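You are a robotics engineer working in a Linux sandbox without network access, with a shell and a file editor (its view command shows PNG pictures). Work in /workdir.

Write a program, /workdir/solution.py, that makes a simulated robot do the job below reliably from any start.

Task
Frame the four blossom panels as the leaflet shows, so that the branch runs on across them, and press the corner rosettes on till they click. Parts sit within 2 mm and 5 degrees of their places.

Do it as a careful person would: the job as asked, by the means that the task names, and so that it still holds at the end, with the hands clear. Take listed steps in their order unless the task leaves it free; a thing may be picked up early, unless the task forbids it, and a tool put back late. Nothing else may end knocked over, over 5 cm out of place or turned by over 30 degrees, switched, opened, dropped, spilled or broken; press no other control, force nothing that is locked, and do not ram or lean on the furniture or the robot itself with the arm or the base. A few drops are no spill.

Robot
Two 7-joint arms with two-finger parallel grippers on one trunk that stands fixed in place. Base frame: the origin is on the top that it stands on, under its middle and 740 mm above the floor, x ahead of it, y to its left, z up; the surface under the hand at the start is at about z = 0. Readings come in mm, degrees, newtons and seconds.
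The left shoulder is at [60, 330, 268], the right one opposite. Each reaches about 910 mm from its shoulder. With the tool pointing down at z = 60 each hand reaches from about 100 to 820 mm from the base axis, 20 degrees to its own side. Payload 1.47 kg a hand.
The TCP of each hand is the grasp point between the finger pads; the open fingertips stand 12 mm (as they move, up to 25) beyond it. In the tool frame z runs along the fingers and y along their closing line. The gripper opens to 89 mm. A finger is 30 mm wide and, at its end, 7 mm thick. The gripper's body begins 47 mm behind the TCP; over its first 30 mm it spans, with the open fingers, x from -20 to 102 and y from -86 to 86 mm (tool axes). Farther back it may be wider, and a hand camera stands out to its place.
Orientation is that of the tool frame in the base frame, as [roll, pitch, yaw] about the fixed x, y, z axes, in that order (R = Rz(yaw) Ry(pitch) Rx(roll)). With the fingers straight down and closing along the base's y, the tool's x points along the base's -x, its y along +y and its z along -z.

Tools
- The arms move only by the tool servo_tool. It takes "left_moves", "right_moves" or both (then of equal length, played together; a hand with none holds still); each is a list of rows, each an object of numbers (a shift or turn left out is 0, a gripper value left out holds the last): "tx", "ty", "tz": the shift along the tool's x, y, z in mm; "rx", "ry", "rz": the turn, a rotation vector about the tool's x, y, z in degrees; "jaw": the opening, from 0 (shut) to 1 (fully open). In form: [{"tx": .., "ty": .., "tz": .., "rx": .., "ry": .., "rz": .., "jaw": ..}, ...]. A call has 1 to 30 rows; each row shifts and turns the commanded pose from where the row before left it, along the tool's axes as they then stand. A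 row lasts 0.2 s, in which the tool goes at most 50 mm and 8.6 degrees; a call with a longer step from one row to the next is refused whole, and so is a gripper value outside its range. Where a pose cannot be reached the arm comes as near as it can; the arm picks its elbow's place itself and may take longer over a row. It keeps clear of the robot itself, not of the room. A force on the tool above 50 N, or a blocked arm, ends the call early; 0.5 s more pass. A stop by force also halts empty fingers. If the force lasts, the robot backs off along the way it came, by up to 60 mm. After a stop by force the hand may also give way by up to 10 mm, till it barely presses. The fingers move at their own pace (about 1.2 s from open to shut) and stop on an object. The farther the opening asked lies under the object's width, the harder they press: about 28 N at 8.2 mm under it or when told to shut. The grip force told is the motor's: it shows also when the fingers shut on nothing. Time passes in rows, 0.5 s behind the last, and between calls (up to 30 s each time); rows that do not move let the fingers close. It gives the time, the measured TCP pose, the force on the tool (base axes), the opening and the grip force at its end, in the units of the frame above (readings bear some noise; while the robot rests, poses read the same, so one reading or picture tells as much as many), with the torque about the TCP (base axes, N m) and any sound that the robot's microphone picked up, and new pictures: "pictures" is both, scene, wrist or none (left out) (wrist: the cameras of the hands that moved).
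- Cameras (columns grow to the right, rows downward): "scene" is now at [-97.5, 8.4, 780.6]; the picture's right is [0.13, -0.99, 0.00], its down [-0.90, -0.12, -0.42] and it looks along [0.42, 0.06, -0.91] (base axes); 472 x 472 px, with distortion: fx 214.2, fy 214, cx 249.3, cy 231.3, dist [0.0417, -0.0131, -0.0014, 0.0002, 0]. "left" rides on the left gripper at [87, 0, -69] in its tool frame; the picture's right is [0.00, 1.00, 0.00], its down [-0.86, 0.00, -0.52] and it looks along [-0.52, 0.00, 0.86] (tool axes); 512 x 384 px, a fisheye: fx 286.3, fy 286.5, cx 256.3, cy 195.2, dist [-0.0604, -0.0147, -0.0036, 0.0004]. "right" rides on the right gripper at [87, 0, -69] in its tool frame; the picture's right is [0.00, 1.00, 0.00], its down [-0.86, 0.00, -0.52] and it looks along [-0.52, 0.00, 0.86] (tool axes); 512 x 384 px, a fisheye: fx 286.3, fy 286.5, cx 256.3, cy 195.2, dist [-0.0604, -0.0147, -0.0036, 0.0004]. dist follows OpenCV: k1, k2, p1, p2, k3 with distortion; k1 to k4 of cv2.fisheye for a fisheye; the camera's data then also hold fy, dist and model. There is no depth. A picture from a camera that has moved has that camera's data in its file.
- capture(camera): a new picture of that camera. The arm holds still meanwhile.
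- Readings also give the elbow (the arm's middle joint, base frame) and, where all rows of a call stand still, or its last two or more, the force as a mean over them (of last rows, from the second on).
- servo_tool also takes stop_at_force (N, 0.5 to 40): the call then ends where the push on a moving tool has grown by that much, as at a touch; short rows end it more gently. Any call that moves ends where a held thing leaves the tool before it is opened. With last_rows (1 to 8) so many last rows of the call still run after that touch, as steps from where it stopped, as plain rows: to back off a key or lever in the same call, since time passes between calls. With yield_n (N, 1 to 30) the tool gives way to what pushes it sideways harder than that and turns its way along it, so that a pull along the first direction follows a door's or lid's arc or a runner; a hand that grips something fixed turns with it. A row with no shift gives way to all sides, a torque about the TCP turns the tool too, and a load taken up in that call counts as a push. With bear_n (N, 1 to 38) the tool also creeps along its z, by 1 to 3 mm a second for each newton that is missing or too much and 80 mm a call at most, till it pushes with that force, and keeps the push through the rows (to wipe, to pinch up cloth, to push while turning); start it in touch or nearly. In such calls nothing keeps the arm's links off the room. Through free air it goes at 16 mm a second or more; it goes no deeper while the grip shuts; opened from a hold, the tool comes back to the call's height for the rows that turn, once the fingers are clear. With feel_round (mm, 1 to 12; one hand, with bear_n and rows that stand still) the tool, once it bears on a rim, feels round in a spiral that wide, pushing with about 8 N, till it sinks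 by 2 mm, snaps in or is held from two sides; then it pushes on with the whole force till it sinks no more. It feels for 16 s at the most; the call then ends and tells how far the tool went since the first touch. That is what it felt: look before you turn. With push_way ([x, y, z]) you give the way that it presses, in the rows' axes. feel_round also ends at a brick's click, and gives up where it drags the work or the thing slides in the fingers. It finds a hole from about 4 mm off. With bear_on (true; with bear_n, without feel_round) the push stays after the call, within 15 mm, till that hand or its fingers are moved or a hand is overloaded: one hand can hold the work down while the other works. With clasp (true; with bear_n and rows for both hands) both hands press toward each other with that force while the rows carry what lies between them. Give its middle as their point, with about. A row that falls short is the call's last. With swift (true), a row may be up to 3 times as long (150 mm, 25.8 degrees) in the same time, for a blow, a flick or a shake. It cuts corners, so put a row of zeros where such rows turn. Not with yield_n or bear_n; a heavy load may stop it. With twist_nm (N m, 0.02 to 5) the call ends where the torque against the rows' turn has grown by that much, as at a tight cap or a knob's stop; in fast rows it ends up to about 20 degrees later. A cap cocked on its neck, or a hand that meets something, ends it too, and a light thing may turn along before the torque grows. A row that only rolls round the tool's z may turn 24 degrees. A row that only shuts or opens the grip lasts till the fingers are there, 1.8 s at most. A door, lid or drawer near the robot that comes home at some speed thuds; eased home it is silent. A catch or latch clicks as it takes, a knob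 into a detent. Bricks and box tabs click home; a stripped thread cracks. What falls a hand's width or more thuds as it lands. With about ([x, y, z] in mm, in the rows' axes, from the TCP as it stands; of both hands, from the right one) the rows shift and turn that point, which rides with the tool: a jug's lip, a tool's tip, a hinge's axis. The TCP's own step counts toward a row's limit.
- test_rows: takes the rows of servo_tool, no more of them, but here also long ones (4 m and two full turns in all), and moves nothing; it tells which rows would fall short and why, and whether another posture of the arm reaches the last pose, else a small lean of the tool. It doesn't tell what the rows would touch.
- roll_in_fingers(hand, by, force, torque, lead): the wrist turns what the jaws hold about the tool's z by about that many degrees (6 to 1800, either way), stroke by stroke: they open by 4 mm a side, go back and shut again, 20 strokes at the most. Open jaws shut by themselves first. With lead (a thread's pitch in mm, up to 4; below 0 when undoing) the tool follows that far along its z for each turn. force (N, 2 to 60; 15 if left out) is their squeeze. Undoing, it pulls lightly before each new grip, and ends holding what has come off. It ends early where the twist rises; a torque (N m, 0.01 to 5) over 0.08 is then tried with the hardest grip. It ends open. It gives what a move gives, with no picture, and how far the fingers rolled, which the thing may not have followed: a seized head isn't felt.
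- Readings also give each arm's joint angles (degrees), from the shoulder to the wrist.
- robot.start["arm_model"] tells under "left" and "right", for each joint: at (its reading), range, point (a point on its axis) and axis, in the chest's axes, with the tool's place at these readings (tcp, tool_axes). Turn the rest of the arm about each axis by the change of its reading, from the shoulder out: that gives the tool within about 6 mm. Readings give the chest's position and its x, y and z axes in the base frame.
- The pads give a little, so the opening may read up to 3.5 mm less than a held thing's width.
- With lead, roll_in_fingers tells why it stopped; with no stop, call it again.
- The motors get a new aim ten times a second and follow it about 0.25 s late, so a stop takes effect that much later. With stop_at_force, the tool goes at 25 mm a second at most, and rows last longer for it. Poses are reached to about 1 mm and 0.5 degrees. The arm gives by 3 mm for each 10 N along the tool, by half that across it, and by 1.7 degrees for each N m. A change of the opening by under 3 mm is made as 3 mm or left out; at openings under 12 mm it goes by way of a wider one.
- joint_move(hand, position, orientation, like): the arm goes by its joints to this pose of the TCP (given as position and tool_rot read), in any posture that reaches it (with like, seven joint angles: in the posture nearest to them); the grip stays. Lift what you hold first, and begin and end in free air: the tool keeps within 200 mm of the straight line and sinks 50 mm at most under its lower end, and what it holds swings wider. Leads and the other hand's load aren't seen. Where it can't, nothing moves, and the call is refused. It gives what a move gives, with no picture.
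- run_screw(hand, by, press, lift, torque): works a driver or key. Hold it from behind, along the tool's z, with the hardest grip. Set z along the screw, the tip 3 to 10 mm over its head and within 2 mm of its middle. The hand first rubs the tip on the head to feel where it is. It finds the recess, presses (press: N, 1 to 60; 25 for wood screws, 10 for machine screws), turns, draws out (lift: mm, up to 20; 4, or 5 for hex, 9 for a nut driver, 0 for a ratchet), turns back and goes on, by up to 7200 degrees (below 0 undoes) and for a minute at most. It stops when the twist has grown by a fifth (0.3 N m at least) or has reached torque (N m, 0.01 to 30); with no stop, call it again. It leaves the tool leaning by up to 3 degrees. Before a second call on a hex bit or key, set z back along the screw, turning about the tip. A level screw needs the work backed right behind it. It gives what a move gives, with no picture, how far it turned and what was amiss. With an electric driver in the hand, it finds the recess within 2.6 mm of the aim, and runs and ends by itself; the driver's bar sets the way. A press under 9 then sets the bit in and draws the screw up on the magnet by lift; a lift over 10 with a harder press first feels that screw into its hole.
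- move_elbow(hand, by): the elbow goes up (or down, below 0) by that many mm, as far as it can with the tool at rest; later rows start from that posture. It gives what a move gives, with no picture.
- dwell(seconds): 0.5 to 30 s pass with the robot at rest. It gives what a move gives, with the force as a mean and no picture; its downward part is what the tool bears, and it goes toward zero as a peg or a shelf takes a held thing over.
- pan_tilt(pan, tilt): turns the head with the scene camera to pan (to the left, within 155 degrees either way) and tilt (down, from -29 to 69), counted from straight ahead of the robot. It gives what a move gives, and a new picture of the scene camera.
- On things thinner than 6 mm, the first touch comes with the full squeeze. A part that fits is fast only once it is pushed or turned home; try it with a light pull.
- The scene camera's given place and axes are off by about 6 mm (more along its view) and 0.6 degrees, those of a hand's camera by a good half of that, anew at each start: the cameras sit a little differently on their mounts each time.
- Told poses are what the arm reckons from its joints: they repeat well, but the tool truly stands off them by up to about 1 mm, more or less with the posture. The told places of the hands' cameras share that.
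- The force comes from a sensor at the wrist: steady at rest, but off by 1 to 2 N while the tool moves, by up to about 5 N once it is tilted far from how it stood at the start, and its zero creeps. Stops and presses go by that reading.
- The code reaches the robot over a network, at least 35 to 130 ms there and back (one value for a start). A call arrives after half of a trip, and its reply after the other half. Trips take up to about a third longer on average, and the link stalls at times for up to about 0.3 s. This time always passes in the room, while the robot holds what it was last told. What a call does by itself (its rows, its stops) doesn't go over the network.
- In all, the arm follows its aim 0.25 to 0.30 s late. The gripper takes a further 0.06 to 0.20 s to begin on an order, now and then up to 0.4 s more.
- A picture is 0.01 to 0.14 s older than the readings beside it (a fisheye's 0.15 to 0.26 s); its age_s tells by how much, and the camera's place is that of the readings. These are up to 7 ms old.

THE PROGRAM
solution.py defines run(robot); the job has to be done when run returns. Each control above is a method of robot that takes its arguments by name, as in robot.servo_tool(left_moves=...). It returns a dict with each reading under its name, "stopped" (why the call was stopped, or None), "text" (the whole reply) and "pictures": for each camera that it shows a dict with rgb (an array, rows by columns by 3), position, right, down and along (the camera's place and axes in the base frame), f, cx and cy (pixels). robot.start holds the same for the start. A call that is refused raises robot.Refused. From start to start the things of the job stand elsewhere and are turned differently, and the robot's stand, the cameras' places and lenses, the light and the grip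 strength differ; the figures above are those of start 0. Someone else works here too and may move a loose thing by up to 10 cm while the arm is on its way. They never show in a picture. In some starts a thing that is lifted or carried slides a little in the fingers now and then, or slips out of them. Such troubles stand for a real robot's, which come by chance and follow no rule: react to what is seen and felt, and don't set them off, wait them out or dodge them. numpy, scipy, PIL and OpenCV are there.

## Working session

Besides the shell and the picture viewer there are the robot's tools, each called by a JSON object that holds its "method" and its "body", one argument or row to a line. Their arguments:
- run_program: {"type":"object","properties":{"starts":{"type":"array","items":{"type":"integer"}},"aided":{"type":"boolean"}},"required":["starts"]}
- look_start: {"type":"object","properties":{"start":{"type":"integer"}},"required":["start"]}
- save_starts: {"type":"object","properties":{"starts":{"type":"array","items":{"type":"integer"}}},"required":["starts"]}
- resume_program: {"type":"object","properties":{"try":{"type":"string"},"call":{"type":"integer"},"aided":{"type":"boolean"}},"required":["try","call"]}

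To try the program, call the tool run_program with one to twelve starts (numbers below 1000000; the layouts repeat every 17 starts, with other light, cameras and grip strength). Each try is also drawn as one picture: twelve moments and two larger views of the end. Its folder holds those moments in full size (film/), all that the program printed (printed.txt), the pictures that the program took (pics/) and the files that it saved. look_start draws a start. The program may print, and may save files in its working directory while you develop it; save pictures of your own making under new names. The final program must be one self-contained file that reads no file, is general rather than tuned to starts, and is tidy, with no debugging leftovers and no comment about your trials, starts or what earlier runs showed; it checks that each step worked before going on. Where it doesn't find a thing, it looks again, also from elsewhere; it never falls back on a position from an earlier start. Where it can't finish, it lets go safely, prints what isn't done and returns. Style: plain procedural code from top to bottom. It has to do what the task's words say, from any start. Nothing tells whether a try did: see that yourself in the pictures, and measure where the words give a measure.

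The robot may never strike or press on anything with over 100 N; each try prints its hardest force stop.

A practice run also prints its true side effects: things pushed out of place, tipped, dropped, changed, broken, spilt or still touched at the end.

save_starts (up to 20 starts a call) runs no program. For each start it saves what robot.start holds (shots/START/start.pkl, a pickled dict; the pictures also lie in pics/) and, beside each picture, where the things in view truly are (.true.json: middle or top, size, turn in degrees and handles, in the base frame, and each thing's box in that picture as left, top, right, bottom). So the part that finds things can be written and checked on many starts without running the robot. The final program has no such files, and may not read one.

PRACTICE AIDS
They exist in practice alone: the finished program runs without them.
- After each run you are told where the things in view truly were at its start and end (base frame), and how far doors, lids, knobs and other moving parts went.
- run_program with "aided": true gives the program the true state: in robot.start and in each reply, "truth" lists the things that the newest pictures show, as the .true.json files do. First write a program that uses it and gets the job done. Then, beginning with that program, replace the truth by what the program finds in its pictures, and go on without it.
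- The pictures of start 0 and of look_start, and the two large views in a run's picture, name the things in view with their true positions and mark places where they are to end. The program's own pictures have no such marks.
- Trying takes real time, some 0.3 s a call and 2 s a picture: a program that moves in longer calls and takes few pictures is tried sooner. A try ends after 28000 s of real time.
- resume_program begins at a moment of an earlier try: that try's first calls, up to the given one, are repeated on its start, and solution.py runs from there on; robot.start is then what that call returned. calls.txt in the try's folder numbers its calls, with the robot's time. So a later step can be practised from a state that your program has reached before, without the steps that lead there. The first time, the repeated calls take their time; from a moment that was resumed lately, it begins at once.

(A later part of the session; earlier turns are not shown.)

```bash
cd /workdir && cat src/c_fit.py
```

```text
# ---------------------------------------------------------------- fitting outlines to pictures

# How far a pose may be from the guess: along x, y, z (mm) and about them (degrees).
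ON_TABLE = np.array([10, 10, 0.7, 0.3, 0.2, 5])
GROUND = [(oblong(-3000, 3000, -3000, 3000), -100, -8)]
BOARD_NEARBY = np.array([4, 4, 0.3, 0.1, 0.1, 1.5])
# The tint of the board's dark grey against that of the table's green.
BOARD_TINT = (0.29, 0.16)


def edges_of(outline, low, high, upright=True):
    """Points on a prism's edges, each with the edge's direction and the normals of its two faces."""
    corners = np.c_[outline, np.zeros(len(outline))]
    sides = np.roll(corners, -1, 0) - corners
    up = np.array([0, 0, 1.0])
    normals = unit(np.cross(sides, up))
    edges = []
    for corner, side, normal, before in zip(corners, sides, normals, np.roll(normals, 1, 0)):
        count = int(np.clip(np.sqrt(norm(side)) * 2, 3, 28))
        for share in np.linspace(0, 1, count + 2)[1:-1]:
            edges += [(corner + share * side + z * up, unit(side), normal, face)
                      for z, face in ((low, -up), (high, up))]
        if upright:
            edges += [(corner + z * up, up, normal, before) for z in np.linspace(low, high, 5)[1:-1]]
    return edges


EDGES = {kind: np.array([edge for shape in shapes for edge in edges_of(*shape)])
         for kind, shapes in PRISMS.items()}
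EDGES["board"] = np.array(edges_of(oblong(-146, 146, -100, 100), 0, BOARD_TOP) + [
    edge for x in POCKET_X for edge in edges_of(
        oblong(x - POCKET[0] / 2, x + POCKET[0] / 2, -POCKET[1] / 2, POCKET[1] / 2)[::-1],
        POCKET_FLOOR, BOARD_TOP, upright=False)])


def thing(kind, frame, name=None):
    return SimpleNamespace(kind=kind, name=name or kind, pose=frame, seat=None, astray=False, fallen=False, rest=(0, 0))


def put_board(frame):
    """Notes where the board is, and with it what is seated on it."""
    now.board.pose = frame
    for part in now.parts:
        if part.seat is not None:
            part.pose = frame @ part.seat


def finger_solids(view):
    """The fingers and their linkage, as they stand in a picture."""
    inner, shapes = view.gap / 2 - 0.5, []
    for side in (-1, 1):
        shapes += [(oblong(-16, 16, side * inner, side * (inner + 9.5)), 0, finger_length(view.gap) + 1),
                   (oblong(-17, 17, side * inner, side * (inner + 18)), -38, 8),
                   (oblong(-24, 24, side * inner, side * 95), -90, -22)]
    return solids_at(view.tool, shapes + [(oblong(-60, 38, -55, 55), -130, -48)])


def is_sunk(item):
    """A panel in its pocket shows by its bright top face alone; all else by its colour's outline."""
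    return item.kind == "panel" and item.seat is not None


def visible_edges(view, item):
    """Which edge points of a thing lie on its outline in this view, with the table or board behind.

    Also gives these points, the edge's direction, the way outward and whether the table is behind."""
    eye = camera_of(view)[:3, 3]
    points = carried(item.pose, EDGES[item.kind][:, 0])
    along, one_face, other_face = np.moveaxis(EDGES[item.kind][:, 1:] @ item.pose[:3, :3].T, 1, 0)
    rays = points - eye
    chosen = other_face[:, 2] > 0.9 if is_sunk(item) else (rays * one_face).sum(1) * (rays * other_face).sum(1) < 0
    chosen &= project(view.lens, camera_of(view), points)[1]
    outward = unit(np.cross(along, rays))
    outward *= np.sign((outward * (one_face + other_face * (not is_sunk(item)))).sum(1))[:, None]
    groups = [solids_at(item.pose, PRISMS[item.kind]), solids_at(np.eye(4), GROUND),
              solids_at(now.board.pose, PRISMS["board"]), solids_at(now.board.pose, PEGS), finger_solids(view), now.tall]
    groups += [solids_at(part.pose, PRISMS[part.kind]) for part in now.parts if part is not item]
    groups += [solids_at(part.pose, TRIM.get(part.name, [])) for part in now.parts]
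    owner = np.repeat(np.arange(len(groups)), [len(group) for group in groups])
    inside, *outside = (owner[ray_lengths(np.vstack(groups), eye, unit(rays[chosen]) + aside * outward[chosen]).argmin(1)]
                        for aside in (-0.008, 0.002, 0.012))
    backdrop = (0, 1) if item.kind == "board" else (0, 2) if is_sunk(item) else (1, 2)
    clear = (inside == 0) & np.isin(outside, backdrop).all(0)
    chosen[chosen] = clear
    return chosen, points[chosen], along[chosen], outward[chosen], outside[1][clear] == 1


def edge_marks(view, item, reach):
    """Looks across a thing's outline, `reach` pixels either way, for where its colour ends."""
    chosen, points, along, outward, on_green = visible_edges(view, item)
    pixels, ahead, beside = (project(view.lens, camera_of(view), points + d)[0] for d in (0, along, outward))
    tangent = unit(ahead - pixels)
    normal = tangent[:, ::-1] * [1, -1]
    normal *= np.sign((normal * (beside - pixels)).sum(1))[:, None]
    steps = np.arange(-reach - 3.5, reach + 3.6, 0.25)
    at = pixels[:, None] + steps[:, None] * normal[:, None]
    profile = np.mean([sample(view.lens["rgb"], at + aside * tangent[:, None]) for aside in (-2, -1, 0, 1, 2)], axis=0)
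    backdrop = now.arms[view.hand].table_tint + np.outer(~on_green, BOARD_TINT)
    shade = np.tanh(norm(tint_of(profile) - backdrop[:, None], axis=2) / 0.35)
    if is_sunk(item):
        shade = np.sqrt(profile) @ (0.1, 0.1, 0)
    elif item.kind in ("panel", "board"):
        shade[~on_green] = np.log(profile[~on_green] + 12) @ ((1, 0, -1) if item.kind == "panel" else (0, -1, 0))
    fall = -4 * gaussian_filter1d(shade, 3, axis=1, order=1, mode="nearest")
    peak = (fall * (1 - 0.4 * (steps / steps[-1]) ** 2))[:, 12:-12].argmax(1) + 12
    rows = np.arange(len(peak))
    found, middle = fall[rows, peak] > 0.05, peak

    # The edge lies where the colour is half way from that inside to that outside.
    for _ in range(2):
        centre = np.clip(np.round(middle).astype(int), 12, len(steps) - 13)
        window = profile[rows[:, None], centre[:, None] + np.arange(-12, 13)]
        window -= window[:, -4:].mean(1, keepdims=True)
        contrast = window[:, :4].mean(1, keepdims=True)
        inside = np.clip((window * contrast).sum(2) / ((contrast ** 2).sum(2) + 1e-6), 0, 1)
        middle = np.clip(centre + 17 * (inside[:, 4:-4].mean(1) - 0.5), peak - 7, peak + 7)
    shift = steps[0] + middle / 4
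    return SimpleNamespace(
        view=view, points=points, pixels=pixels + shift[:, None] * normal, normal=normal, shift=shift,
        found=found & (abs(shift) < reach), lengthwise=abs(EDGES[item.kind][chosen, 1, 0]) > 0.7)


def misfit(marks, camera, motion):
    """How many pixels the outline, moved by `motion`, is off the marks."""
    pixels = project(marks.view.lens, camera, carried(motion, marks.points))[0]
    return ((pixels - marks.pixels) * marks.normal).sum(1)[marks.found]


def best_step(residuals, guess, spread, scale):
    """The step with the least residuals, outliers aside, that stays near the guess."""
    step = np.zeros(len(spread))
    errors = residuals(step)
    slopes = np.transpose([(residuals(d) - errors) / 0.01 for d in 0.01 * np.eye(len(spread))])
    for factor in (4, 3, 2, 1.5, 1, 1, 1):
        weights = 1 / (1 + ((errors + slopes @ step) / (factor * scale)) ** 2)
        normal = slopes.T * weights @ slopes + np.diag(spread ** -2.0)
        step = np.linalg.solve(normal, guess * spread ** -2.0 - slopes.T * weights @ errors)
    return step


def fit(item, views, spread, reach=8, axes=None):
    """Moves a thing, and what is seated on it, till its outline lies on the pictures' edges.

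    The spread holds in the thing's own frame, or in `axes` if that is given. Returns the share of
    the outline that then lies on an edge, along the thing or across it, whichever is less."""
    members = [item] + [part for part in now.parts if item is now.board and part.seat is not None]
    guess = item.pose if axes is None else axes
    pivot = inv(item.pose) @ guess
    for search in [reach] * 2 + [r for r in (8, 4) if r < reach] + [3, 2]:
        marks = [edge_marks(view, member, search) for view in views for member in members]
        frame = item.pose @ pivot

        def residuals(step):
            motion = frame @ from_step(step) @ inv(frame)
            return np.concatenate([misfit(m, camera_of(m.view), motion) for m in marks])

        step = best_step(residuals, step_between(frame, guess), spread, 0.2 + search / 8)
        item.pose = frame @ from_step(step) @ inv(pivot)
        if item is now.board:
            put_board(item.pose)
    marks = [edge_marks(view, member, 3) for view in views for member in members]
    good = np.concatenate([m.found & (abs(m.shift) < 2) for m in marks])
    lengthwise = np.concatenate([m.lengthwise for m in marks])
    groups = [] if item.kind in ("rosette", "board") else [good[lengthwise], good[~lengthwise]]
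    return min([good.sum() / max(len(good), 8)] + [group.mean() for group in groups if len(group) > 3])


def calibrate(views):
    """Finds how the cameras truly sit on the hands, from views of the board as it lies still."""
    spread = np.r_[ON_TABLE * [1, 1, 0.3, 0.1, 0.1, 1], np.tile([1.5, 1.5, 1.5, 0.3, 0.3, 0.3], 2)]
    level = pose(*now.board.pose[:2, 3], yaw=yaw_of(now.board.pose))
    for search in (8, 8, 4, 2, 2):
        marks = [edge_marks(view, now.board, search) for view in views]
        frames = [now.board.pose] + [now.arms[hand].mount for hand in HANDS]

        def stepped(step):
            return [frame @ from_step(part) for frame, part in zip(frames, step.reshape(3, 6))]

        def residuals(step):
            board, *mounts = stepped(step)
            return np.concatenate([misfit(m, m.view.tool @ mounts[HANDS.index(m.view.hand)], board @ inv(frames[0]))
                                   for m in marks])

        guess = np.concatenate([step_between(*pair) for pair in zip(frames, (level, CAMERA_MOUNT, CAMERA_MOUNT))])
        now.board.pose, now.arms["left"].mount, now.arms["right"].mount = stepped(
            best_step(residuals, guess, spread, 0.4 + search / 8))


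# ---------------------------------------------------------------- finding things on the table

CELL = 2.5


def table_maps(views):
    """The table from straight above: the cells' places and how gold and how green each one is."""
    x, y = np.meshgrid(*(np.arange(-size / 2 - 20, size / 2 + 20, CELL) for size in now.table_size))
    cells = carried(now.table, np.dstack([x, y, 0 * x + 10]))
    gold_sum, green_sum, total = 0, 0, 1e-6
    for view in views:
        eye = camera_of(view)[:3, 3]
        pixels, seen = project(view.lens, camera_of(view), cells)
        if now.leaflet is not None:
            seen[seen] = ray_lengths(now.leaflet, eye, cells[seen] - eye)[:, 0] > 1
        tint = cv2.remap(view.tint, pixels.astype(np.float32), None, cv2.INTER_LINEAR)
        gold, green = colours(tint, now.arms[view.hand].table_tint)
        weight = seen * unit(eye - cells)[..., 2] ** 6
        gold_sum, green_sum = gold_sum + weight * gold, green_sum + weight * green
        total = total + weight * np.where(gold | green, 1, 0.1)
    on_top = (abs(x) < now.table_size[0] / 2) & (abs(y) < now.table_size[1] / 2)
    return cells, np.float32(on_top * gold_sum / total), np.float32(green_sum / total)


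def oblong_scores(image, kind, angles):
    """For each cell, how well a lone oblong of this kind matches the map there, and at which angle."""
    length, width = SIZE[kind]
    span = np.arange(-np.ceil((np.hypot(length, width) / 2 + 20) / CELL), 0)
    span = np.r_[span, 0, -span[::-1]] * CELL
    x, y = np.meshgrid(span, span)
    best, best_angle = np.full(image.shape, -9.0), np.zeros(image.shape)
    for angle in angles:
        cos, sin = np.cos(np.radians(angle)), np.sin(np.radians(angle))
        past_end, past_side = abs(x * cos + y * sin) - length / 2, abs(y * cos - x * sin) - width / 2
        inside = (past_end < 0) & (past_side < 0)
        rim = inside & (np.maximum(past_end, past_side) > -12)
        ends = (past_side < 0) & (abs(past_end - 7) < 5)
        sides = (past_end < 0) & (abs(past_side - 7) < 5)
        kernel = sum(weight * zone / zone.sum() for weight, zone in zip((0.5, 0.5, -0.5, -0.5), (inside, rim, ends, sides)))
        score = cv2.filter2D(image, -1, np.float32(kernel), borderType=cv2.BORDER_REPLICATE)
        best_angle[score > best] = angle
        best = np.maximum(best, score)
    return best, best_angle


def covered(cells, item, margin):
    """Which cells lie under a thing or within a margin of it."""
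    local = carried(inv(item.pose), cells)[..., :2]
    return (abs(local) < np.array(SIZE[item.kind]) / 2 + margin).all(-1)


def find_oblongs(cells, image, kind, angles, count, least):
    """The best matches for a kind of thing in a map, best first."""
    score, angle = oblong_scores(image, kind, angles)
    found = []
    while len(found) < count and score.max() > least:
        at = np.unravel_index(score.argmax(), score.shape)
        found.append(thing(kind, pose(*cells[at][:2], yaw=yaw_of(now.table) + angle[at])))
        score[covered(cells, found[-1], SIZE[kind][1] / 2 - 2)] = -9
    return found


def blossom_matches(panel, views):
    """How like each of the leaflet's panels this one looks: {(name, turn): correlation}."""
    spots = np.array([(x, y, 17) for x in range(-68, 69, 2) for y in range(-20, 21, 2)], float)
    points, matches = carried(panel.pose, spots), dict.fromkeys(product(BLOSSOMS, (0, 180)), 0.0)
    for view in views:
        eye = camera_of(view)[:3, 3]
        pixels, seen = project(view.lens, camera_of(view), points)
        seen &= ray_lengths(np.vstack([finger_solids(view), now.tall]), eye, points - eye).min(1) > 1
        seen &= sample(view.lens["rgb"], pixels)[:, 1] < GLARE
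        if seen.mean() < 0.3:
            continue
        blueness = sample(view.tint, pixels[seen])[:, 1]
        for name, turn in matches:
            middles = np.cos(np.radians(turn)) * np.array(BLOSSOMS[name])
            petals = norm(spots[seen, None, :2] - middles, axis=2).min(1) < 10
            matches[name, turn] += unit(petals - petals.mean()) @ unit(blueness - blueness.mean()) / len(views)
    return matches


def name_panel(panel, views):
    """Names a panel by its blossoms and turns its frame the way the leaflet has it."""
    matches = blossom_matches(panel, views)
    done = [other.name for other in seated("panel")]
    name, turn = max((match for match in matches if match[0] not in done), key=matches.get)
    if panel.name not in BLOSSOMS or matches[name, turn] > 0.35:
        panel.name, panel.pose = name, panel.pose @ pose(yaw=turn)


def views_of(item, views, count):
    """The views that show a thing best."""
    middle = item.pose[:3, 3]

    def merit(view):
        return visible_edges(view, item)[0].sum() / norm(camera_of(view)[:3, 3] - middle) ** 2

    near = [view for view in views if project(view.lens, camera_of(view), middle)[1]]
    return sorted(near, key=merit, reverse=True)[:count]


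def fit_loose(part, views, reach):
    """Fits a part that lies on the table; for a rosette it tries several turns of its corners."""
    if part.kind != "rosette":
        return fit(part, views, ON_TABLE, reach)
    results, guess = [], part.pose
    for turn in (0, 15, -15):
        part.pose = guess @ pose(yaw=turn)
        quality = fit(part, views, ON_TABLE * [1, 1, 1, 1, 1, 10], reach)
        shifts = np.concatenate([edge_marks(view, part, 2).shift for view in views])
        results.append((np.sum(np.exp(-(shifts / 0.7) ** 2)) / max(len(shifts), 8), quality, part.pose))
    _, quality, found = max(results, key=lambda result: result[0])
    part.pose = found @ pose(yaw=45 * round(wrapped(yaw_of(guess) - yaw_of(found)) / 45))
    return quality


def find_board(views):
    """Finds the board and the leaflet."""
    cells, _, green = table_maps(views)
    boards = find_oblongs(cells, 1 - green, "board", range(0, 180, 2), 1, 0.4)
    if not boards:
        raise Trouble("the board is not to be seen")
    if now.leaflet is None:
        green[covered(cells, boards[0], 8)] = 1
        leaflets = find_oblongs(cells, 1 - green, "leaflet", range(-30, 31), 1, 0.35)
        if not leaflets:
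            raise Trouble("the leaflet is not to be seen")
        now.leaflet = leaflet_solid(leaflets[0].pose)
        now.tall = np.vstack([now.tall, now.leaflet])
    upward = now.table[:3, 1] if now.board is None else now.board.pose[:3, 1]
    now.board = boards[0]
    now.parts = [part for part in now.parts if part.seat is not None]
    put_board(now.board.pose @ pose(yaw=180 * (now.board.pose[:3, 1] @ upward < 0)))
    fit(now.board, views_of(now.board, views, 3), ON_TABLE)


def find_parts(views):
    """Lists the parts that lie flat on the table."""
    cells, gold, _ = table_maps(views)
    gold[covered(cells, now.board, 4)] = 0
    for kind in ("long", "panel", "short", "rosette"):
        for part in now.parts:
            gold[covered(cells, part, 4)] = 0
        missing = COUNT[kind] - len(seated(kind))
        if missing:
            now.parts += find_oblongs(cells, gold, kind, [0] if kind == "rosette" else range(0, 180, 2), missing, 0.45)
    for part in loose_parts():
        best = views_of(part, views, 3)
        if not best or fit_loose(part, best[:2], 6) < 0.4:
            now.parts = [other for other in now.parts if other is not part]
        elif part.kind == "panel":
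            name_panel(part, best)


def loose_parts():
    return [part for part in now.parts if part.seat is None]


def strays():
    """The parts that were taken up and are not known to lie in their seats or flat on the table."""
    return [part for part in now.parts if part.astray]


def seated(kind):
    return [part for part in now.parts if part.kind == kind and part.seat is not None]
```

```bash
cd /workdir && cat src/c_stray.py src/d_arm.py
```

```text
# ---------------------------------------------------------------- finding a part that has fallen on something

# Pictures are laid out on a level sheet of cells round the place, at this height.
SHEET_HEIGHT, SHEET_CELL, SHEET_CELLS = 25, 2, 260
# The ways in which a part may come to rest, as pitch and roll; the first is upright.
RESTS = {"panel": [(0, 0), (180, 0)], "rosette": [(0, 0), (90, 0), (160, 0)],
         "long": [(0, 0), (0, 90), (0, -90), (0, 180)], "short": [(0, 0), (0, 90), (0, -90), (0, 180)]}


def first_met(part, eye, cells, hiding):
    """Along the rays through these cells: the height of the first thing other than the part, and if it is gold."""
    others = [other for other in now.parts if other is not part]
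    gold = [solids_at(other.pose, PRISMS[other.kind]) for other in others]
    plain = [solids_at(other.pose, TRIM[other.name]) for other in others if other.name in TRIM]
    plain += [solids_at(now.board.pose, PRISMS["board"]), solids_at(pose(z=8), GROUND), *hiding]
    lengths = np.array([ray_lengths(solids, eye, cells - eye).min(-1) for solids in gold + plain])
    return eye[2] + lengths.min(0) * (SHEET_HEIGHT - eye[2]), lengths.argmin(0) < len(gold)


def sheet_of(view, part, cells):
    """What a view shows on the sheet, and what it would show without the part.

    `shown` is 1 for gold, -1 for any other colour and 0 where that is unclear; `striped` is likewise."""
    eye, picture = camera_of(view)[:3, 3], smoothed(view.lens)
    pixels, seen = project(view.lens, camera_of(view), cells)
    rgb = sample(picture, pixels)
    red, blue = np.moveaxis(tint_of(rgb) - now.arms[view.hand].table_tint, -1, 0)
    shown = np.clip(np.minimum(red - 0.2, -0.22 - blue) / 0.15, -1, 1)
    shown[np.where(shown > 0, rgb[..., 0] < 40, rgb[..., 0] > GLARE)] = 0
    shown[red > 1.1] = -1
    light = np.log(picture + 10)
    ripple = cv2.GaussianBlur(abs(light - cv2.GaussianBlur(light, (0, 0), 1.5)), (0, 0), 1.5)
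    striped = np.minimum(sample(ripple, pixels)[..., 0] / 0.011 - 1, 1)
    hiding = solids_at(now.board.pose, PEGS), finger_solids(view), now.tall - (0, 0, 0, 6)
    heights, gold = first_met(part, eye, cells, hiding)
    return SimpleNamespace(eye=eye, shown=shown, striped=striped, gold=gold, heights=np.where(seen, heights, np.inf))


def skin(part):
    """Small patches of a part's surface: their places from its middle, and their normals times their areas."""
    size = np.array([*SIZE[part.kind], THICKNESS[part.kind]])
    counts = np.ceil(size / (size.prod() / 500) ** (1 / 3)).astype(int)
    cell, solids = size / counts, solids_at(pose(z=-size[2] / 2), PRISMS[part.kind])
    centres = (np.array(list(np.ndindex(*counts))) + 0.5) * cell - size / 2
    centres = centres[distance_to(solids, centres) < 0.1]
    patches = [(centre + way * cell / 2, way * cell.prod() / cell) for way in np.vstack([np.eye(3), -np.eye(3)])
               for centre in centres[distance_to(solids, centres + way * cell) > 0.1]]
    points, areas = np.moveaxis(patches, 1, 0)
    return points + np.random.default_rng(0).uniform(-0.5, 0.5, points.shape) * cell * (areas == 0), areas


def middle_height(part, turn):
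    """How high a part's middle is when it rests on the table, turned like this."""
    return -carried(turn, skin(part)[0])[:, 2].min()


def locate(part, place, views, spread, least):
    """Finds how a part lies, on whatever it has come down on, by trying many poses about a place.

    The best pose is the lowest that accounts for where the pictures show gold and where they do not.
    Returns how much it accounts for; if that is less than `least`, 0, and the part is left as it was."""
    span = (np.arange(SHEET_CELLS) - SHEET_CELLS / 2) * SHEET_CELL
    cells = np.array(list(product(place[0, 3] + span, place[1, 3] + span, [SHEET_HEIGHT])))
    ground = first_met(part, np.r_[place[:2, 3], 1e5], cells, [])[0]
    sheets = [sheet_of(view, part, cells) for view in views]
    body, areas = skin(part)
    underside = pose(z=-THICKNESS[part.kind] / 2)
    gold = distance_to(solids_at(underside, TRIM.get(part.name, [])), body) > 0
    fluted = distance_to(solids_at(underside, FLUTES.get(part.kind, [])), body) < 0

    def cell_at(xy):
        return np.clip(np.rint((xy - cells[0, :2]) / SHEET_CELL), 0, SHEET_CELLS - 1).astype(int) @ (SHEET_CELLS, 1)

    def judge(poses):
        """Sets the poses onto what lies under them; gives what each explains and what share of it fits."""
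        turns = Rotation.from_euler("xyz", poses[:, :2:-1], degrees=True).as_matrix().transpose(0, 2, 1)
        points = body @ turns + poses[:, None, :3]
        sunk = (ground[cell_at(points[..., :2])] + 0.5 - points[..., 2]).max(1)
        lift = np.clip(0, sunk, sunk + 12)
        poses[:, 2] += lift
        points[..., 2] += lift[:, None]
        gain, fitting, clear = 0, 0, 1
        for sheet in sheets:
            rays = points - sheet.eye
            at = cell_at(sheet.eye[:2] + rays[..., :2] * (SHEET_HEIGHT - sheet.eye[2]) / rays[..., 2:])
            facing = np.maximum(unit((turns @ (sheet.eye - poses[:, :3])[..., None])[..., 0]) @ areas.T, 0)
            shown = sheet.shown[at] * (points[..., 2] > sheet.heights[at] - 1) * facing
            weight = (1.0 * gold - sheet.gold[at]) * (1 + 0.5 * fluted * sheet.striped[at])
            gain += (shown * weight).sum(1) / np.prod(SIZE[part.kind]) / len(sheets)
            fitting, clear = fitting + np.maximum(shown * (2 * gold - 1), 0).sum(1), clear + abs(shown).sum(1)
        return gain, fitting / clear

    dice, found = np.random.default_rng(0), []
    for rest in RESTS[part.kind]:
        poses = np.r_[place[:2, 3], 0, yaw_of(place), rest] + dice.normal(size=(6000, 6)) * [1, 1, 0, 1, 0, 0] * spread
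        poses[::2, 3] += 180
        for scale in np.geomspace(1.5, 0.08, 14):
            gain, share = np.hstack([judge(some) for some in np.array_split(poses, 8)])
            merit = gain - 0.0005 * poses[:, 2] - abs(poses[:, 4:] - rest) @ (0.0005, 0.002) - 0.01 * any(rest)
            order = np.argsort(-merit)
            best = poses[order[0]]
            poses = poses[order[:60]].repeat(16, 0) + scale * dice.normal((0, 0, -0.5, 0, 0, 0), 1, (960, 6)) * [5, 5, 6, 4, 4, 6]
            poses[0] = best
            poses[:, 4:] = rest + np.clip(poses[:, 4:] - rest, -40, 40)
        found.append((merit[order[0]], gain[order[0]], share[order[0]], rest, best))
    _, gain, share, rest, best = max(found, key=lambda result: result[0])
    now.debug = gain, share, *[f[0] for f in found]
    if gain < least or share < 0.75:
        return 0
    tumble = pose(0, 0, 0, 0, *rest)
    part.pose = pose(*best) @ tumble.T @ pose(z=-middle_height(part, tumble))
    part.fallen, part.rest = True, rest
    if part.kind == "rosette" and any(rest):
        part.pose = pose(*best[:2], part.pose[2, 3] * (part.pose[2, 3] > 5), best[3])
    return gain


def stray_gold(part, views):
    """The place on the table where most gold shows that no other thing accounts for; None if none does."""
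    cells, gold, _ = table_maps(views)
    for other in now.parts + [now.board]:
        gold[covered(cells, other, 10) & (other is not part)] = 0
    gold = cv2.GaussianBlur(gold, (0, 0), 8 / CELL)
    return pose(*cells.reshape(-1, 3)[gold.argmax(), :2], yaw=yaw_of(part.pose)) if gold.max() > 0.25 else None


# ---------------------------------------------------------------- the arms and the room round them

FINGERS_DOWN = pose(roll=180)
SURVEY_HEIGHT = 330
POST = [(octagon(46), 0, 55), (oblong(-30, 70, -29, 29), 55, 108)]
# A load is filled out with balls of this radius, and catches on an arm's foot within this much of its axis.
LOAD_RADIUS, FOOT_RADIUS = 15, 72


def finger_length(gap):
    """How far the fingertips stand beyond the TCP at this opening."""
    return np.interp(gap, [0, 24, 36, 46.5, 67, 89], [24.4, 25.2, 24.6, 23.3, 19.5, 12.3])


def hand_balls(gap):
    """Balls (x, y, z, radius) in the tool frame that fill out the hand."""
    balls = [(0, 0, -132, 54), (0, 0, -180, 48), (0, 0, -235, 50), (90, 0, -72, 27), (58, 0, -98, 28)]
    for side in (-1, 1):
        balls += [(x, side * (gap / 2 + 4), finger_length(gap) - 7, 7) for x in (-9, 9)]
        balls += [(0, side * (gap / 2 + 6), -15, 17), (0, side * (35 + 0.35 * gap), -60, 20), (0, side * 18, -64, 22)]
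        balls += [(x, side * 26, -94, 26) for x in (-15, 15)]
    return np.array(balls, float)


def load_balls(kind, grip):
    """Balls in the tool frame that fill out a part held with this grip."""
    length, width = SIZE[kind]
    along = np.linspace(10 - length / 2, length / 2 - 10, length // 20 + 1)
    centres = carried(grip, [(x, y, 10) for x in along for y in {12 - width / 2, width / 2 - 12}])
    return np.c_[centres, np.full(len(centres), LOAD_RADIUS)]


def set_up_arm(hand):
    model = now.robot.start["arm_model"][hand]
    chest = np.array(now.read["chest position"], float)
    points, axes = np.array(model["point"]) + chest, unit(np.array(model["axis"], float))
    twists = np.zeros((7, 4, 4))
    twists[:, :3, :3] = np.cross(np.eye(3), axes[:, None])
    twists[:, :3, 3] = np.cross(points, axes)
    home = np.eye(4)
    home[:3, :3] = Rotation.from_matrix(np.array(model["tool_axes"]).T).as_matrix()
    home[:3, 3] = model["tcp"] + chest
    return SimpleNamespace(
        points=points, axes=axes, twists=twists, home=home, zero=np.array(model["at"]),
        limits=np.array(model["range"]), foot=points[0, :2], aim=tool_pose(hand),
        mount=CAMERA_MOUNT, table_tint=None, parked=False, load=None, grip=None, tried=[])


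def arm_at(hand, joints):
    """The tool's pose and the joints' points and axes at these joint angles."""
    arm = now.arms[hand]
    turn = np.radians(joints - arm.zero)[:, None, None]
    frames = np.eye(4) + np.sin(turn) * arm.twists + (1 - np.cos(turn)) * (arm.twists @ arm.twists)
    for i in range(1, 7):
        frames[i] = frames[i - 1] @ frames[i]
    points = np.einsum("nij,nj->ni", frames[:, :3, :3], arm.points) + frames[:, :3, 3]
    return frames[6] @ arm.home, points, np.einsum("nij,nj->ni", frames[:, :3, :3], arm.axes)


def joints_along(hand, joints, path, spare=0, free=np.ones(7)):
    """The angles with which the free joints would follow a path, or None where they could not."""
    limits, track = now.arms[hand].limits, []
    for goal in path:
        for _ in range(8):
            tool, points, axes = arm_at(hand, joints)
            turn = cv2.Rodrigues(goal[:3, :3] @ tool[:3, :3].T)[0].ravel()
            error = np.r_[(goal[:3, 3] - tool[:3, 3]) / 300, turn]
            if norm(error) < 0.004:
                break
            rates = np.c_[np.cross(axes, tool[:3, 3] - points) / 300, axes] * free[:, None]
            joints = joints + np.degrees(rates @ np.linalg.solve(rates.T @ rates + 1e-3 * np.eye(6), error))
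        else:
            return None
        stretched = joints[3] < 25 + spare or abs(joints[5]) < 12 + spare
        if stretched or min((joints - limits[:, 0]).min(), (limits[:, 1] - joints).min()) < 3 + spare:
            return None
        track.append(joints)
    return track


def link_balls(hand, joints):
    """Balls in the base frame that fill out the arm from above the shoulder to the wrist."""
    shoulder, elbow, wrist, flange = arm_at(hand, joints)[1][[1, 3, 5, 6]]
    centres = [shoulder + (elbow - shoulder) * s for s in (0.7, 1)]
    centres += [elbow + (wrist - elbow) * s for s in (0.2, 0.4, 0.6, 0.8, 1)] + [flange]
    return np.c_[centres, [60, 80, 80, 70, 60, 60, 60, 50]]


def balls_at(frame, balls):
    return np.c_[carried(frame, balls[:, :3]), balls[:, 3]]


def room_solids():
    """The walls round the table and the robot's own stand."""
    x, y = np.array(now.table_size) / 2
    walls = [oblong(-3000, 3000, y, 3000)] + [oblong(s * (x + 250), s * 3000, -3000, 3000) for s in (-1, 1)]
    solids = [solids_at(now.table, [(wall, -1000, 2000) for wall in walls]), solids_at(np.eye(4), POST),
              solids_at(pose(4, pitch=-7.5), [(octagon(28), 100, 900)])]
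    solids += [solids_at(pose(*arm.foot), [(octagon(68), 0, 13), (octagon(51), 0, 320)]) for arm in now.arms.values()]
    return np.vstack(solids)


def leaflet_solid(frame):
    length, depth = SIZE["leaflet"]
    gable = [(-depth / 2, 0), (depth / 2, 0), (4, LEAFLET_HEIGHT), (-4, LEAFLET_HEIGHT)]
    return solids_at(frame @ pose(yaw=90, roll=90), [(gable, -length / 2, length / 2)])


def clearance(hand, path, balls, track=None, other_arm=True):
    """The least gap on a path to what stands fixed; given the joints' track, also that of the arm's links."""
    links = np.reshape([link_balls(hand, joints) for joints in track or []], (-1, 4))
    own = np.vstack([balls_at(tool, balls) for tool in path] + [links])
    load, other = own[own[:, 3] == LOAD_RADIUS], OTHER[hand]
    theirs = np.array([[*now.arms[other].foot, 268, 128]])
    if track and other_arm:
        theirs = np.vstack([theirs, link_balls(other, joint_angles(other)), balls_at(tool_pose(other), hand_balls(89))])
    gaps = [(norm(own[:, None, :3] - theirs[:, :3], axis=2) - theirs[:, 3]).min(1) - own[:, 3],
            distance_to(now.tall, own[:, :3]) - own[:, 3], links[:, 2] - links[:, 3] - FRAME_TOP]
    gaps += [norm(load[:, :2] - arm.foot, axis=1) - FOOT_RADIUS - LOAD_RADIUS for arm in now.arms.values()]
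    return np.concatenate(gaps).min() + now.daring


def to_polar(hand, tool):
    """A tool pose as seen from the arm's foot: radius, bearing, height, wrist turn, pitch, roll."""
    x, y = tool[:2, 3] - now.arms[hand].foot
    bearing = np.degrees(np.arctan2(y, x))
    roll, pitch, yaw = Rotation.from_matrix((tool @ FINGERS_DOWN)[:3, :3]).as_euler("xyz", degrees=True)
    return np.array([np.hypot(x, y), bearing, tool[2, 3], wrapped(yaw - bearing), pitch, roll])


def from_polar(hand, polar):
    radius, bearing, height, turn, pitch, roll = polar
    x, y = now.arms[hand].foot + radius * np.array([np.cos(np.radians(bearing)), np.sin(np.radians(bearing))])
    return pose(x, y, height, bearing + turn, pitch, roll) @ FINGERS_DOWN


def line(start, end, stride=35):
    """The poses on the straight way to `end`, one for each row."""
    step = step_between(start, end)
    count = int(max(norm(step[:3]) / stride, norm(step[3:]) / 7)) + 1
    return [start @ from_step(step * i / count) for i in range(1, count + 1)]


def arc(hand, start, end):
    """The poses on the way round the arm's foot between two polar poses, one for each row."""
    radius, bearing, height, turn, pitch, roll = end - start
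    length = norm([radius, np.radians(bearing) * max(start[0], end[0]), height])
    count = int(max(length / 40, (np.hypot(bearing + turn, pitch) + abs(roll)) / 8)) + 1
    return [from_polar(hand, start + (end - start) * i / count) for i in range(1, count + 1)]


def upright(hand, tool):
    """The joint angles for a tool pose with the elbow straight up; None where there are none."""
    _, bearing, _, turn, _, _ = to_polar(hand, tool)
    joints = np.array([-OUTWARD[hand] * bearing, 0, 0, 130, 0, 50, OUTWARD[hand] * np.clip(turn, -160, 160)])
    track = joints_along(hand, joints, line(arm_at(hand, joints)[0], tool, 60), free=np.arange(7) != 2)
    return track and track[-1]


def lifted(polar, height):
    """A polar pose raised toward this height, as far as the arm's length allows."""
    ceiling = np.sqrt(max(675 ** 2 - polar[0] ** 2, 0))
    return np.r_[polar[:2], max(polar[2], min(height, ceiling)), polar[3:]]


def ways(hand, joints, start, end, loaded):
    """Ways from one pose to another, each a list of legs: up, across, down.

    The plainest come first, but a load is rather carried round a thing than over it."""
    first, last = to_polar(hand, start), to_polar(hand, end)
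    wrist = OUTWARD[hand] * joints[6]
    first[3] = wrist + wrapped(first[3] - wrist)
    middle = (first[1] + last[1]) / 2
    turning_places = [None] + [(radius, bearing) for radius in (420, 320, 510, 245)
                               for bearing in (middle, first[1], last[1])]
    top = max(first[2], last[2])
    choices = product(turning_places, dict.fromkeys((top, 0, max(top, 200), max(top, 380))))
    for place, height in sorted(choices, key=lambda choice: loaded * max(choice[1], top)):
        up, down = lifted(first, height), lifted(last, height)
        stops = [up, down]
        if place is not None:
            stops[1:1] = [np.r_[place, max(height, stop[2]), stop[3:]] for stop in (up, down)]
        across = [tool for a, b in zip(stops, stops[1:]) for tool in arc(hand, a, b)]
        rise = [arc(hand, first, up)] if up[2] > first[2] + 1 else []
        fall = [arc(hand, down, last)] if down[2] > last[2] + 1 else []
        yield rise + [across] + fall


def free_ways(hand, joints, start, end, balls, spare=0):
    """The ways that are free and in reach by the model, each with the joint angles at its end.

    With `spare`, they keep that many more mm from obstacles and degrees from the joints' limits."""
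    if clearance(hand, [end], balls) < 1 + spare:
        return
    margin = min(16, clearance(hand, [start, end], balls) - 6) + spare
    link_margin = min(margin, min(2, clearance(hand, [start], balls, [joints]) - 6) + spare)
    tries = 0
    for legs in ways(hand, joints, start, end, LOAD_RADIUS in balls[:, 3]):
        path = sum(legs, [])
        if clearance(hand, path, balls) < margin:
            continue
        track = joints_along(hand, joints, path, spare)
        if track is not None and clearance(hand, path, balls, track) >= link_margin:
            yield legs, track[-1]
        tries += 1
        if tries == (10 if spare else 30):
            return


# ---------------------------------------------------------------- moving

def tool_pose(hand):
    roll, pitch, yaw = now.read[hand + "_tool_rot"]
    return pose(*now.read[hand + "_position"], yaw, pitch, roll)


def joint_angles(hand):
    return np.array(now.read[hand + "_joint angles"], float)


def finger_gap(hand):
    return now.read[hand + "_finger_gap"]


def rows_for(start, path):
    names = ("tx", "ty", "tz", "rx", "ry", "rz")
    return [dict(zip(names, step_between(a, b).tolist())) for a, b in zip([start] + path, path)]


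def servo(hand, rows, **options):
    now.read = now.robot.servo_tool(**{hand + "_moves": rows}, **options)


def in_reach(hand, legs):
    """Asks the robot whether it could follow these legs."""
    stride = -(-sum(map(len, legs)) // (30 - len(legs)))
    path = [tool for leg in legs for tool in leg[::-stride][::-1]]
    rows = rows_for(now.arms[hand].aim, path)
    return "fall short" not in now.robot.test_rows(**{hand + "_moves": rows})["text"]


def follow(hand, path):
    """Moves the tool through free air along these poses. Where it falls short, its aim is what it reached."""
    arm = now.arms[hand]
    arm.parked = False
    for i in range(0, len(path), 30):
        piece = path[i:i + 30]
        servo(hand, rows_for(arm.aim, piece))
        miss = step_between(piece[-1], tool_pose(hand))
        short = norm(miss[:3]) > 5 or norm(miss[3:]) > 2
        arm.aim = tool_pose(hand) if short or now.read["stopped"] else piece[-1]
        if now.read["stopped"]:
            raise Trouble(now.read["stopped"])


def move(hand, goal, stride=35):
    follow(hand, line(now.arms[hand].aim, goal, stride))


def feel(hand, path, force):
    """Moves the tool gently along these poses till it meets this force. Tells whether it did."""
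    arm = now.arms[hand]
    servo(hand, rows_for(arm.aim, path), stop_at_force=force)
    stopped = now.read["stopped"]
    arm.aim = tool_pose(hand) if stopped else path[-1]
    if stopped and "as was asked" not in stopped:
        raise Trouble(stopped)
    return bool(stopped)


def lower(hand, by, force):
    """Lowers the tool till it has gone this far or meets this force. Tells whether it met it."""
    arm = now.arms[hand]
    start = arm.aim
    met = feel(hand, line(start, raised(start, -by), max(1.5, by / 29)), force)
    arm.aim = raised(start, arm.aim[2, 3] - start[2, 3])
    return met


def rise_to(hand, height):
    arm = now.arms[hand]
    if height > arm.aim[2, 3]:
        move(hand, raised(arm.aim, height - arm.aim[2, 3]), 15 if arm.load else 35)


def own_balls(hand):
    arm = now.arms[hand]
    balls = hand_balls(finger_gap(hand))
    return balls if arm.load is None else np.vstack([balls, load_balls(arm.load.kind, arm.grip)])


def travel(hand, goal):
    """Takes the tool to a pose round whatever is in the way. Tells whether it got there."""
    arm = now.arms[hand]
    for legs, _ in islice(free_ways(hand, joint_angles(hand), arm.aim, goal, own_balls(hand)), 8):
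        if in_reach(hand, legs):
            for leg in legs:
                follow(hand, leg)
            arm.aim = arm.aim @ from_step(0.3 * step_between(arm.aim, tool_pose(hand)))
            return norm(step_between(goal, arm.aim)[:3]) < 10
    return False


def set_gap(hand, gap):
    servo(hand, [{"jaw": float(np.clip(gap / 89, 0, 1))}])


def straighten(hand):
    """Undoes the twist that builds up in the arm, so that the elbow is up and no joint runs out."""
    joints = joint_angles(hand)
    flipped = abs(joints[4]) > 100
    if abs(joints[2]) < 20 and not flipped:
        return
    for lift in (0, 40, 90, 160):
        aim = raised(now.arms[hand].aim, lift)
        rise = joints_along(hand, joints, line(now.arms[hand].aim, aim)) if lift else [joints]
        goal = upright(hand, aim)
        if rise is None or goal is None or max(goal[3], abs(goal[6])) > 162:
            return
        if not flipped and (abs(goal[6] - rise[-1][6]) > 120 or lift > 90):
            return
        track = list(np.linspace(rise[-1], goal, 12))
        path = [arm_at(hand, between)[0] for between in track]
        if clearance(hand, path, own_balls(hand), track) > 8 and min(tool[2, 3] for tool in path) > 95:
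            rise_to(hand, aim[2, 3])
            turn = Rotation.from_matrix(aim[:3, :3]).as_euler("xyz", degrees=True)
            with suppress(now.robot.Refused):
                now.read = now.robot.joint_move(
                    hand=hand, position=aim[:3, 3].tolist(), orientation=turn.tolist(), like=goal.tolist())
            return


def roam(hand, goal):
    """Travels with an empty hand, and untwists the arm at both ends of the way."""
    straighten(hand)
    arrived = travel(hand, goal)
    straighten(hand)
    return arrived


def park(hand):
    """Folds an arm up on its own side, out of the other's way."""
    if now.arms[hand].parked:
        return
    for bearing, radius in ((70, 270), (40, 260), (15, 260), (0, 260), (-20, 260)):
        if roam(hand, from_polar(hand, [radius, OUTWARD[hand] * bearing, SURVEY_HEIGHT, 0, 0, 0])):
            break
    now.arms[hand].parked = True
```

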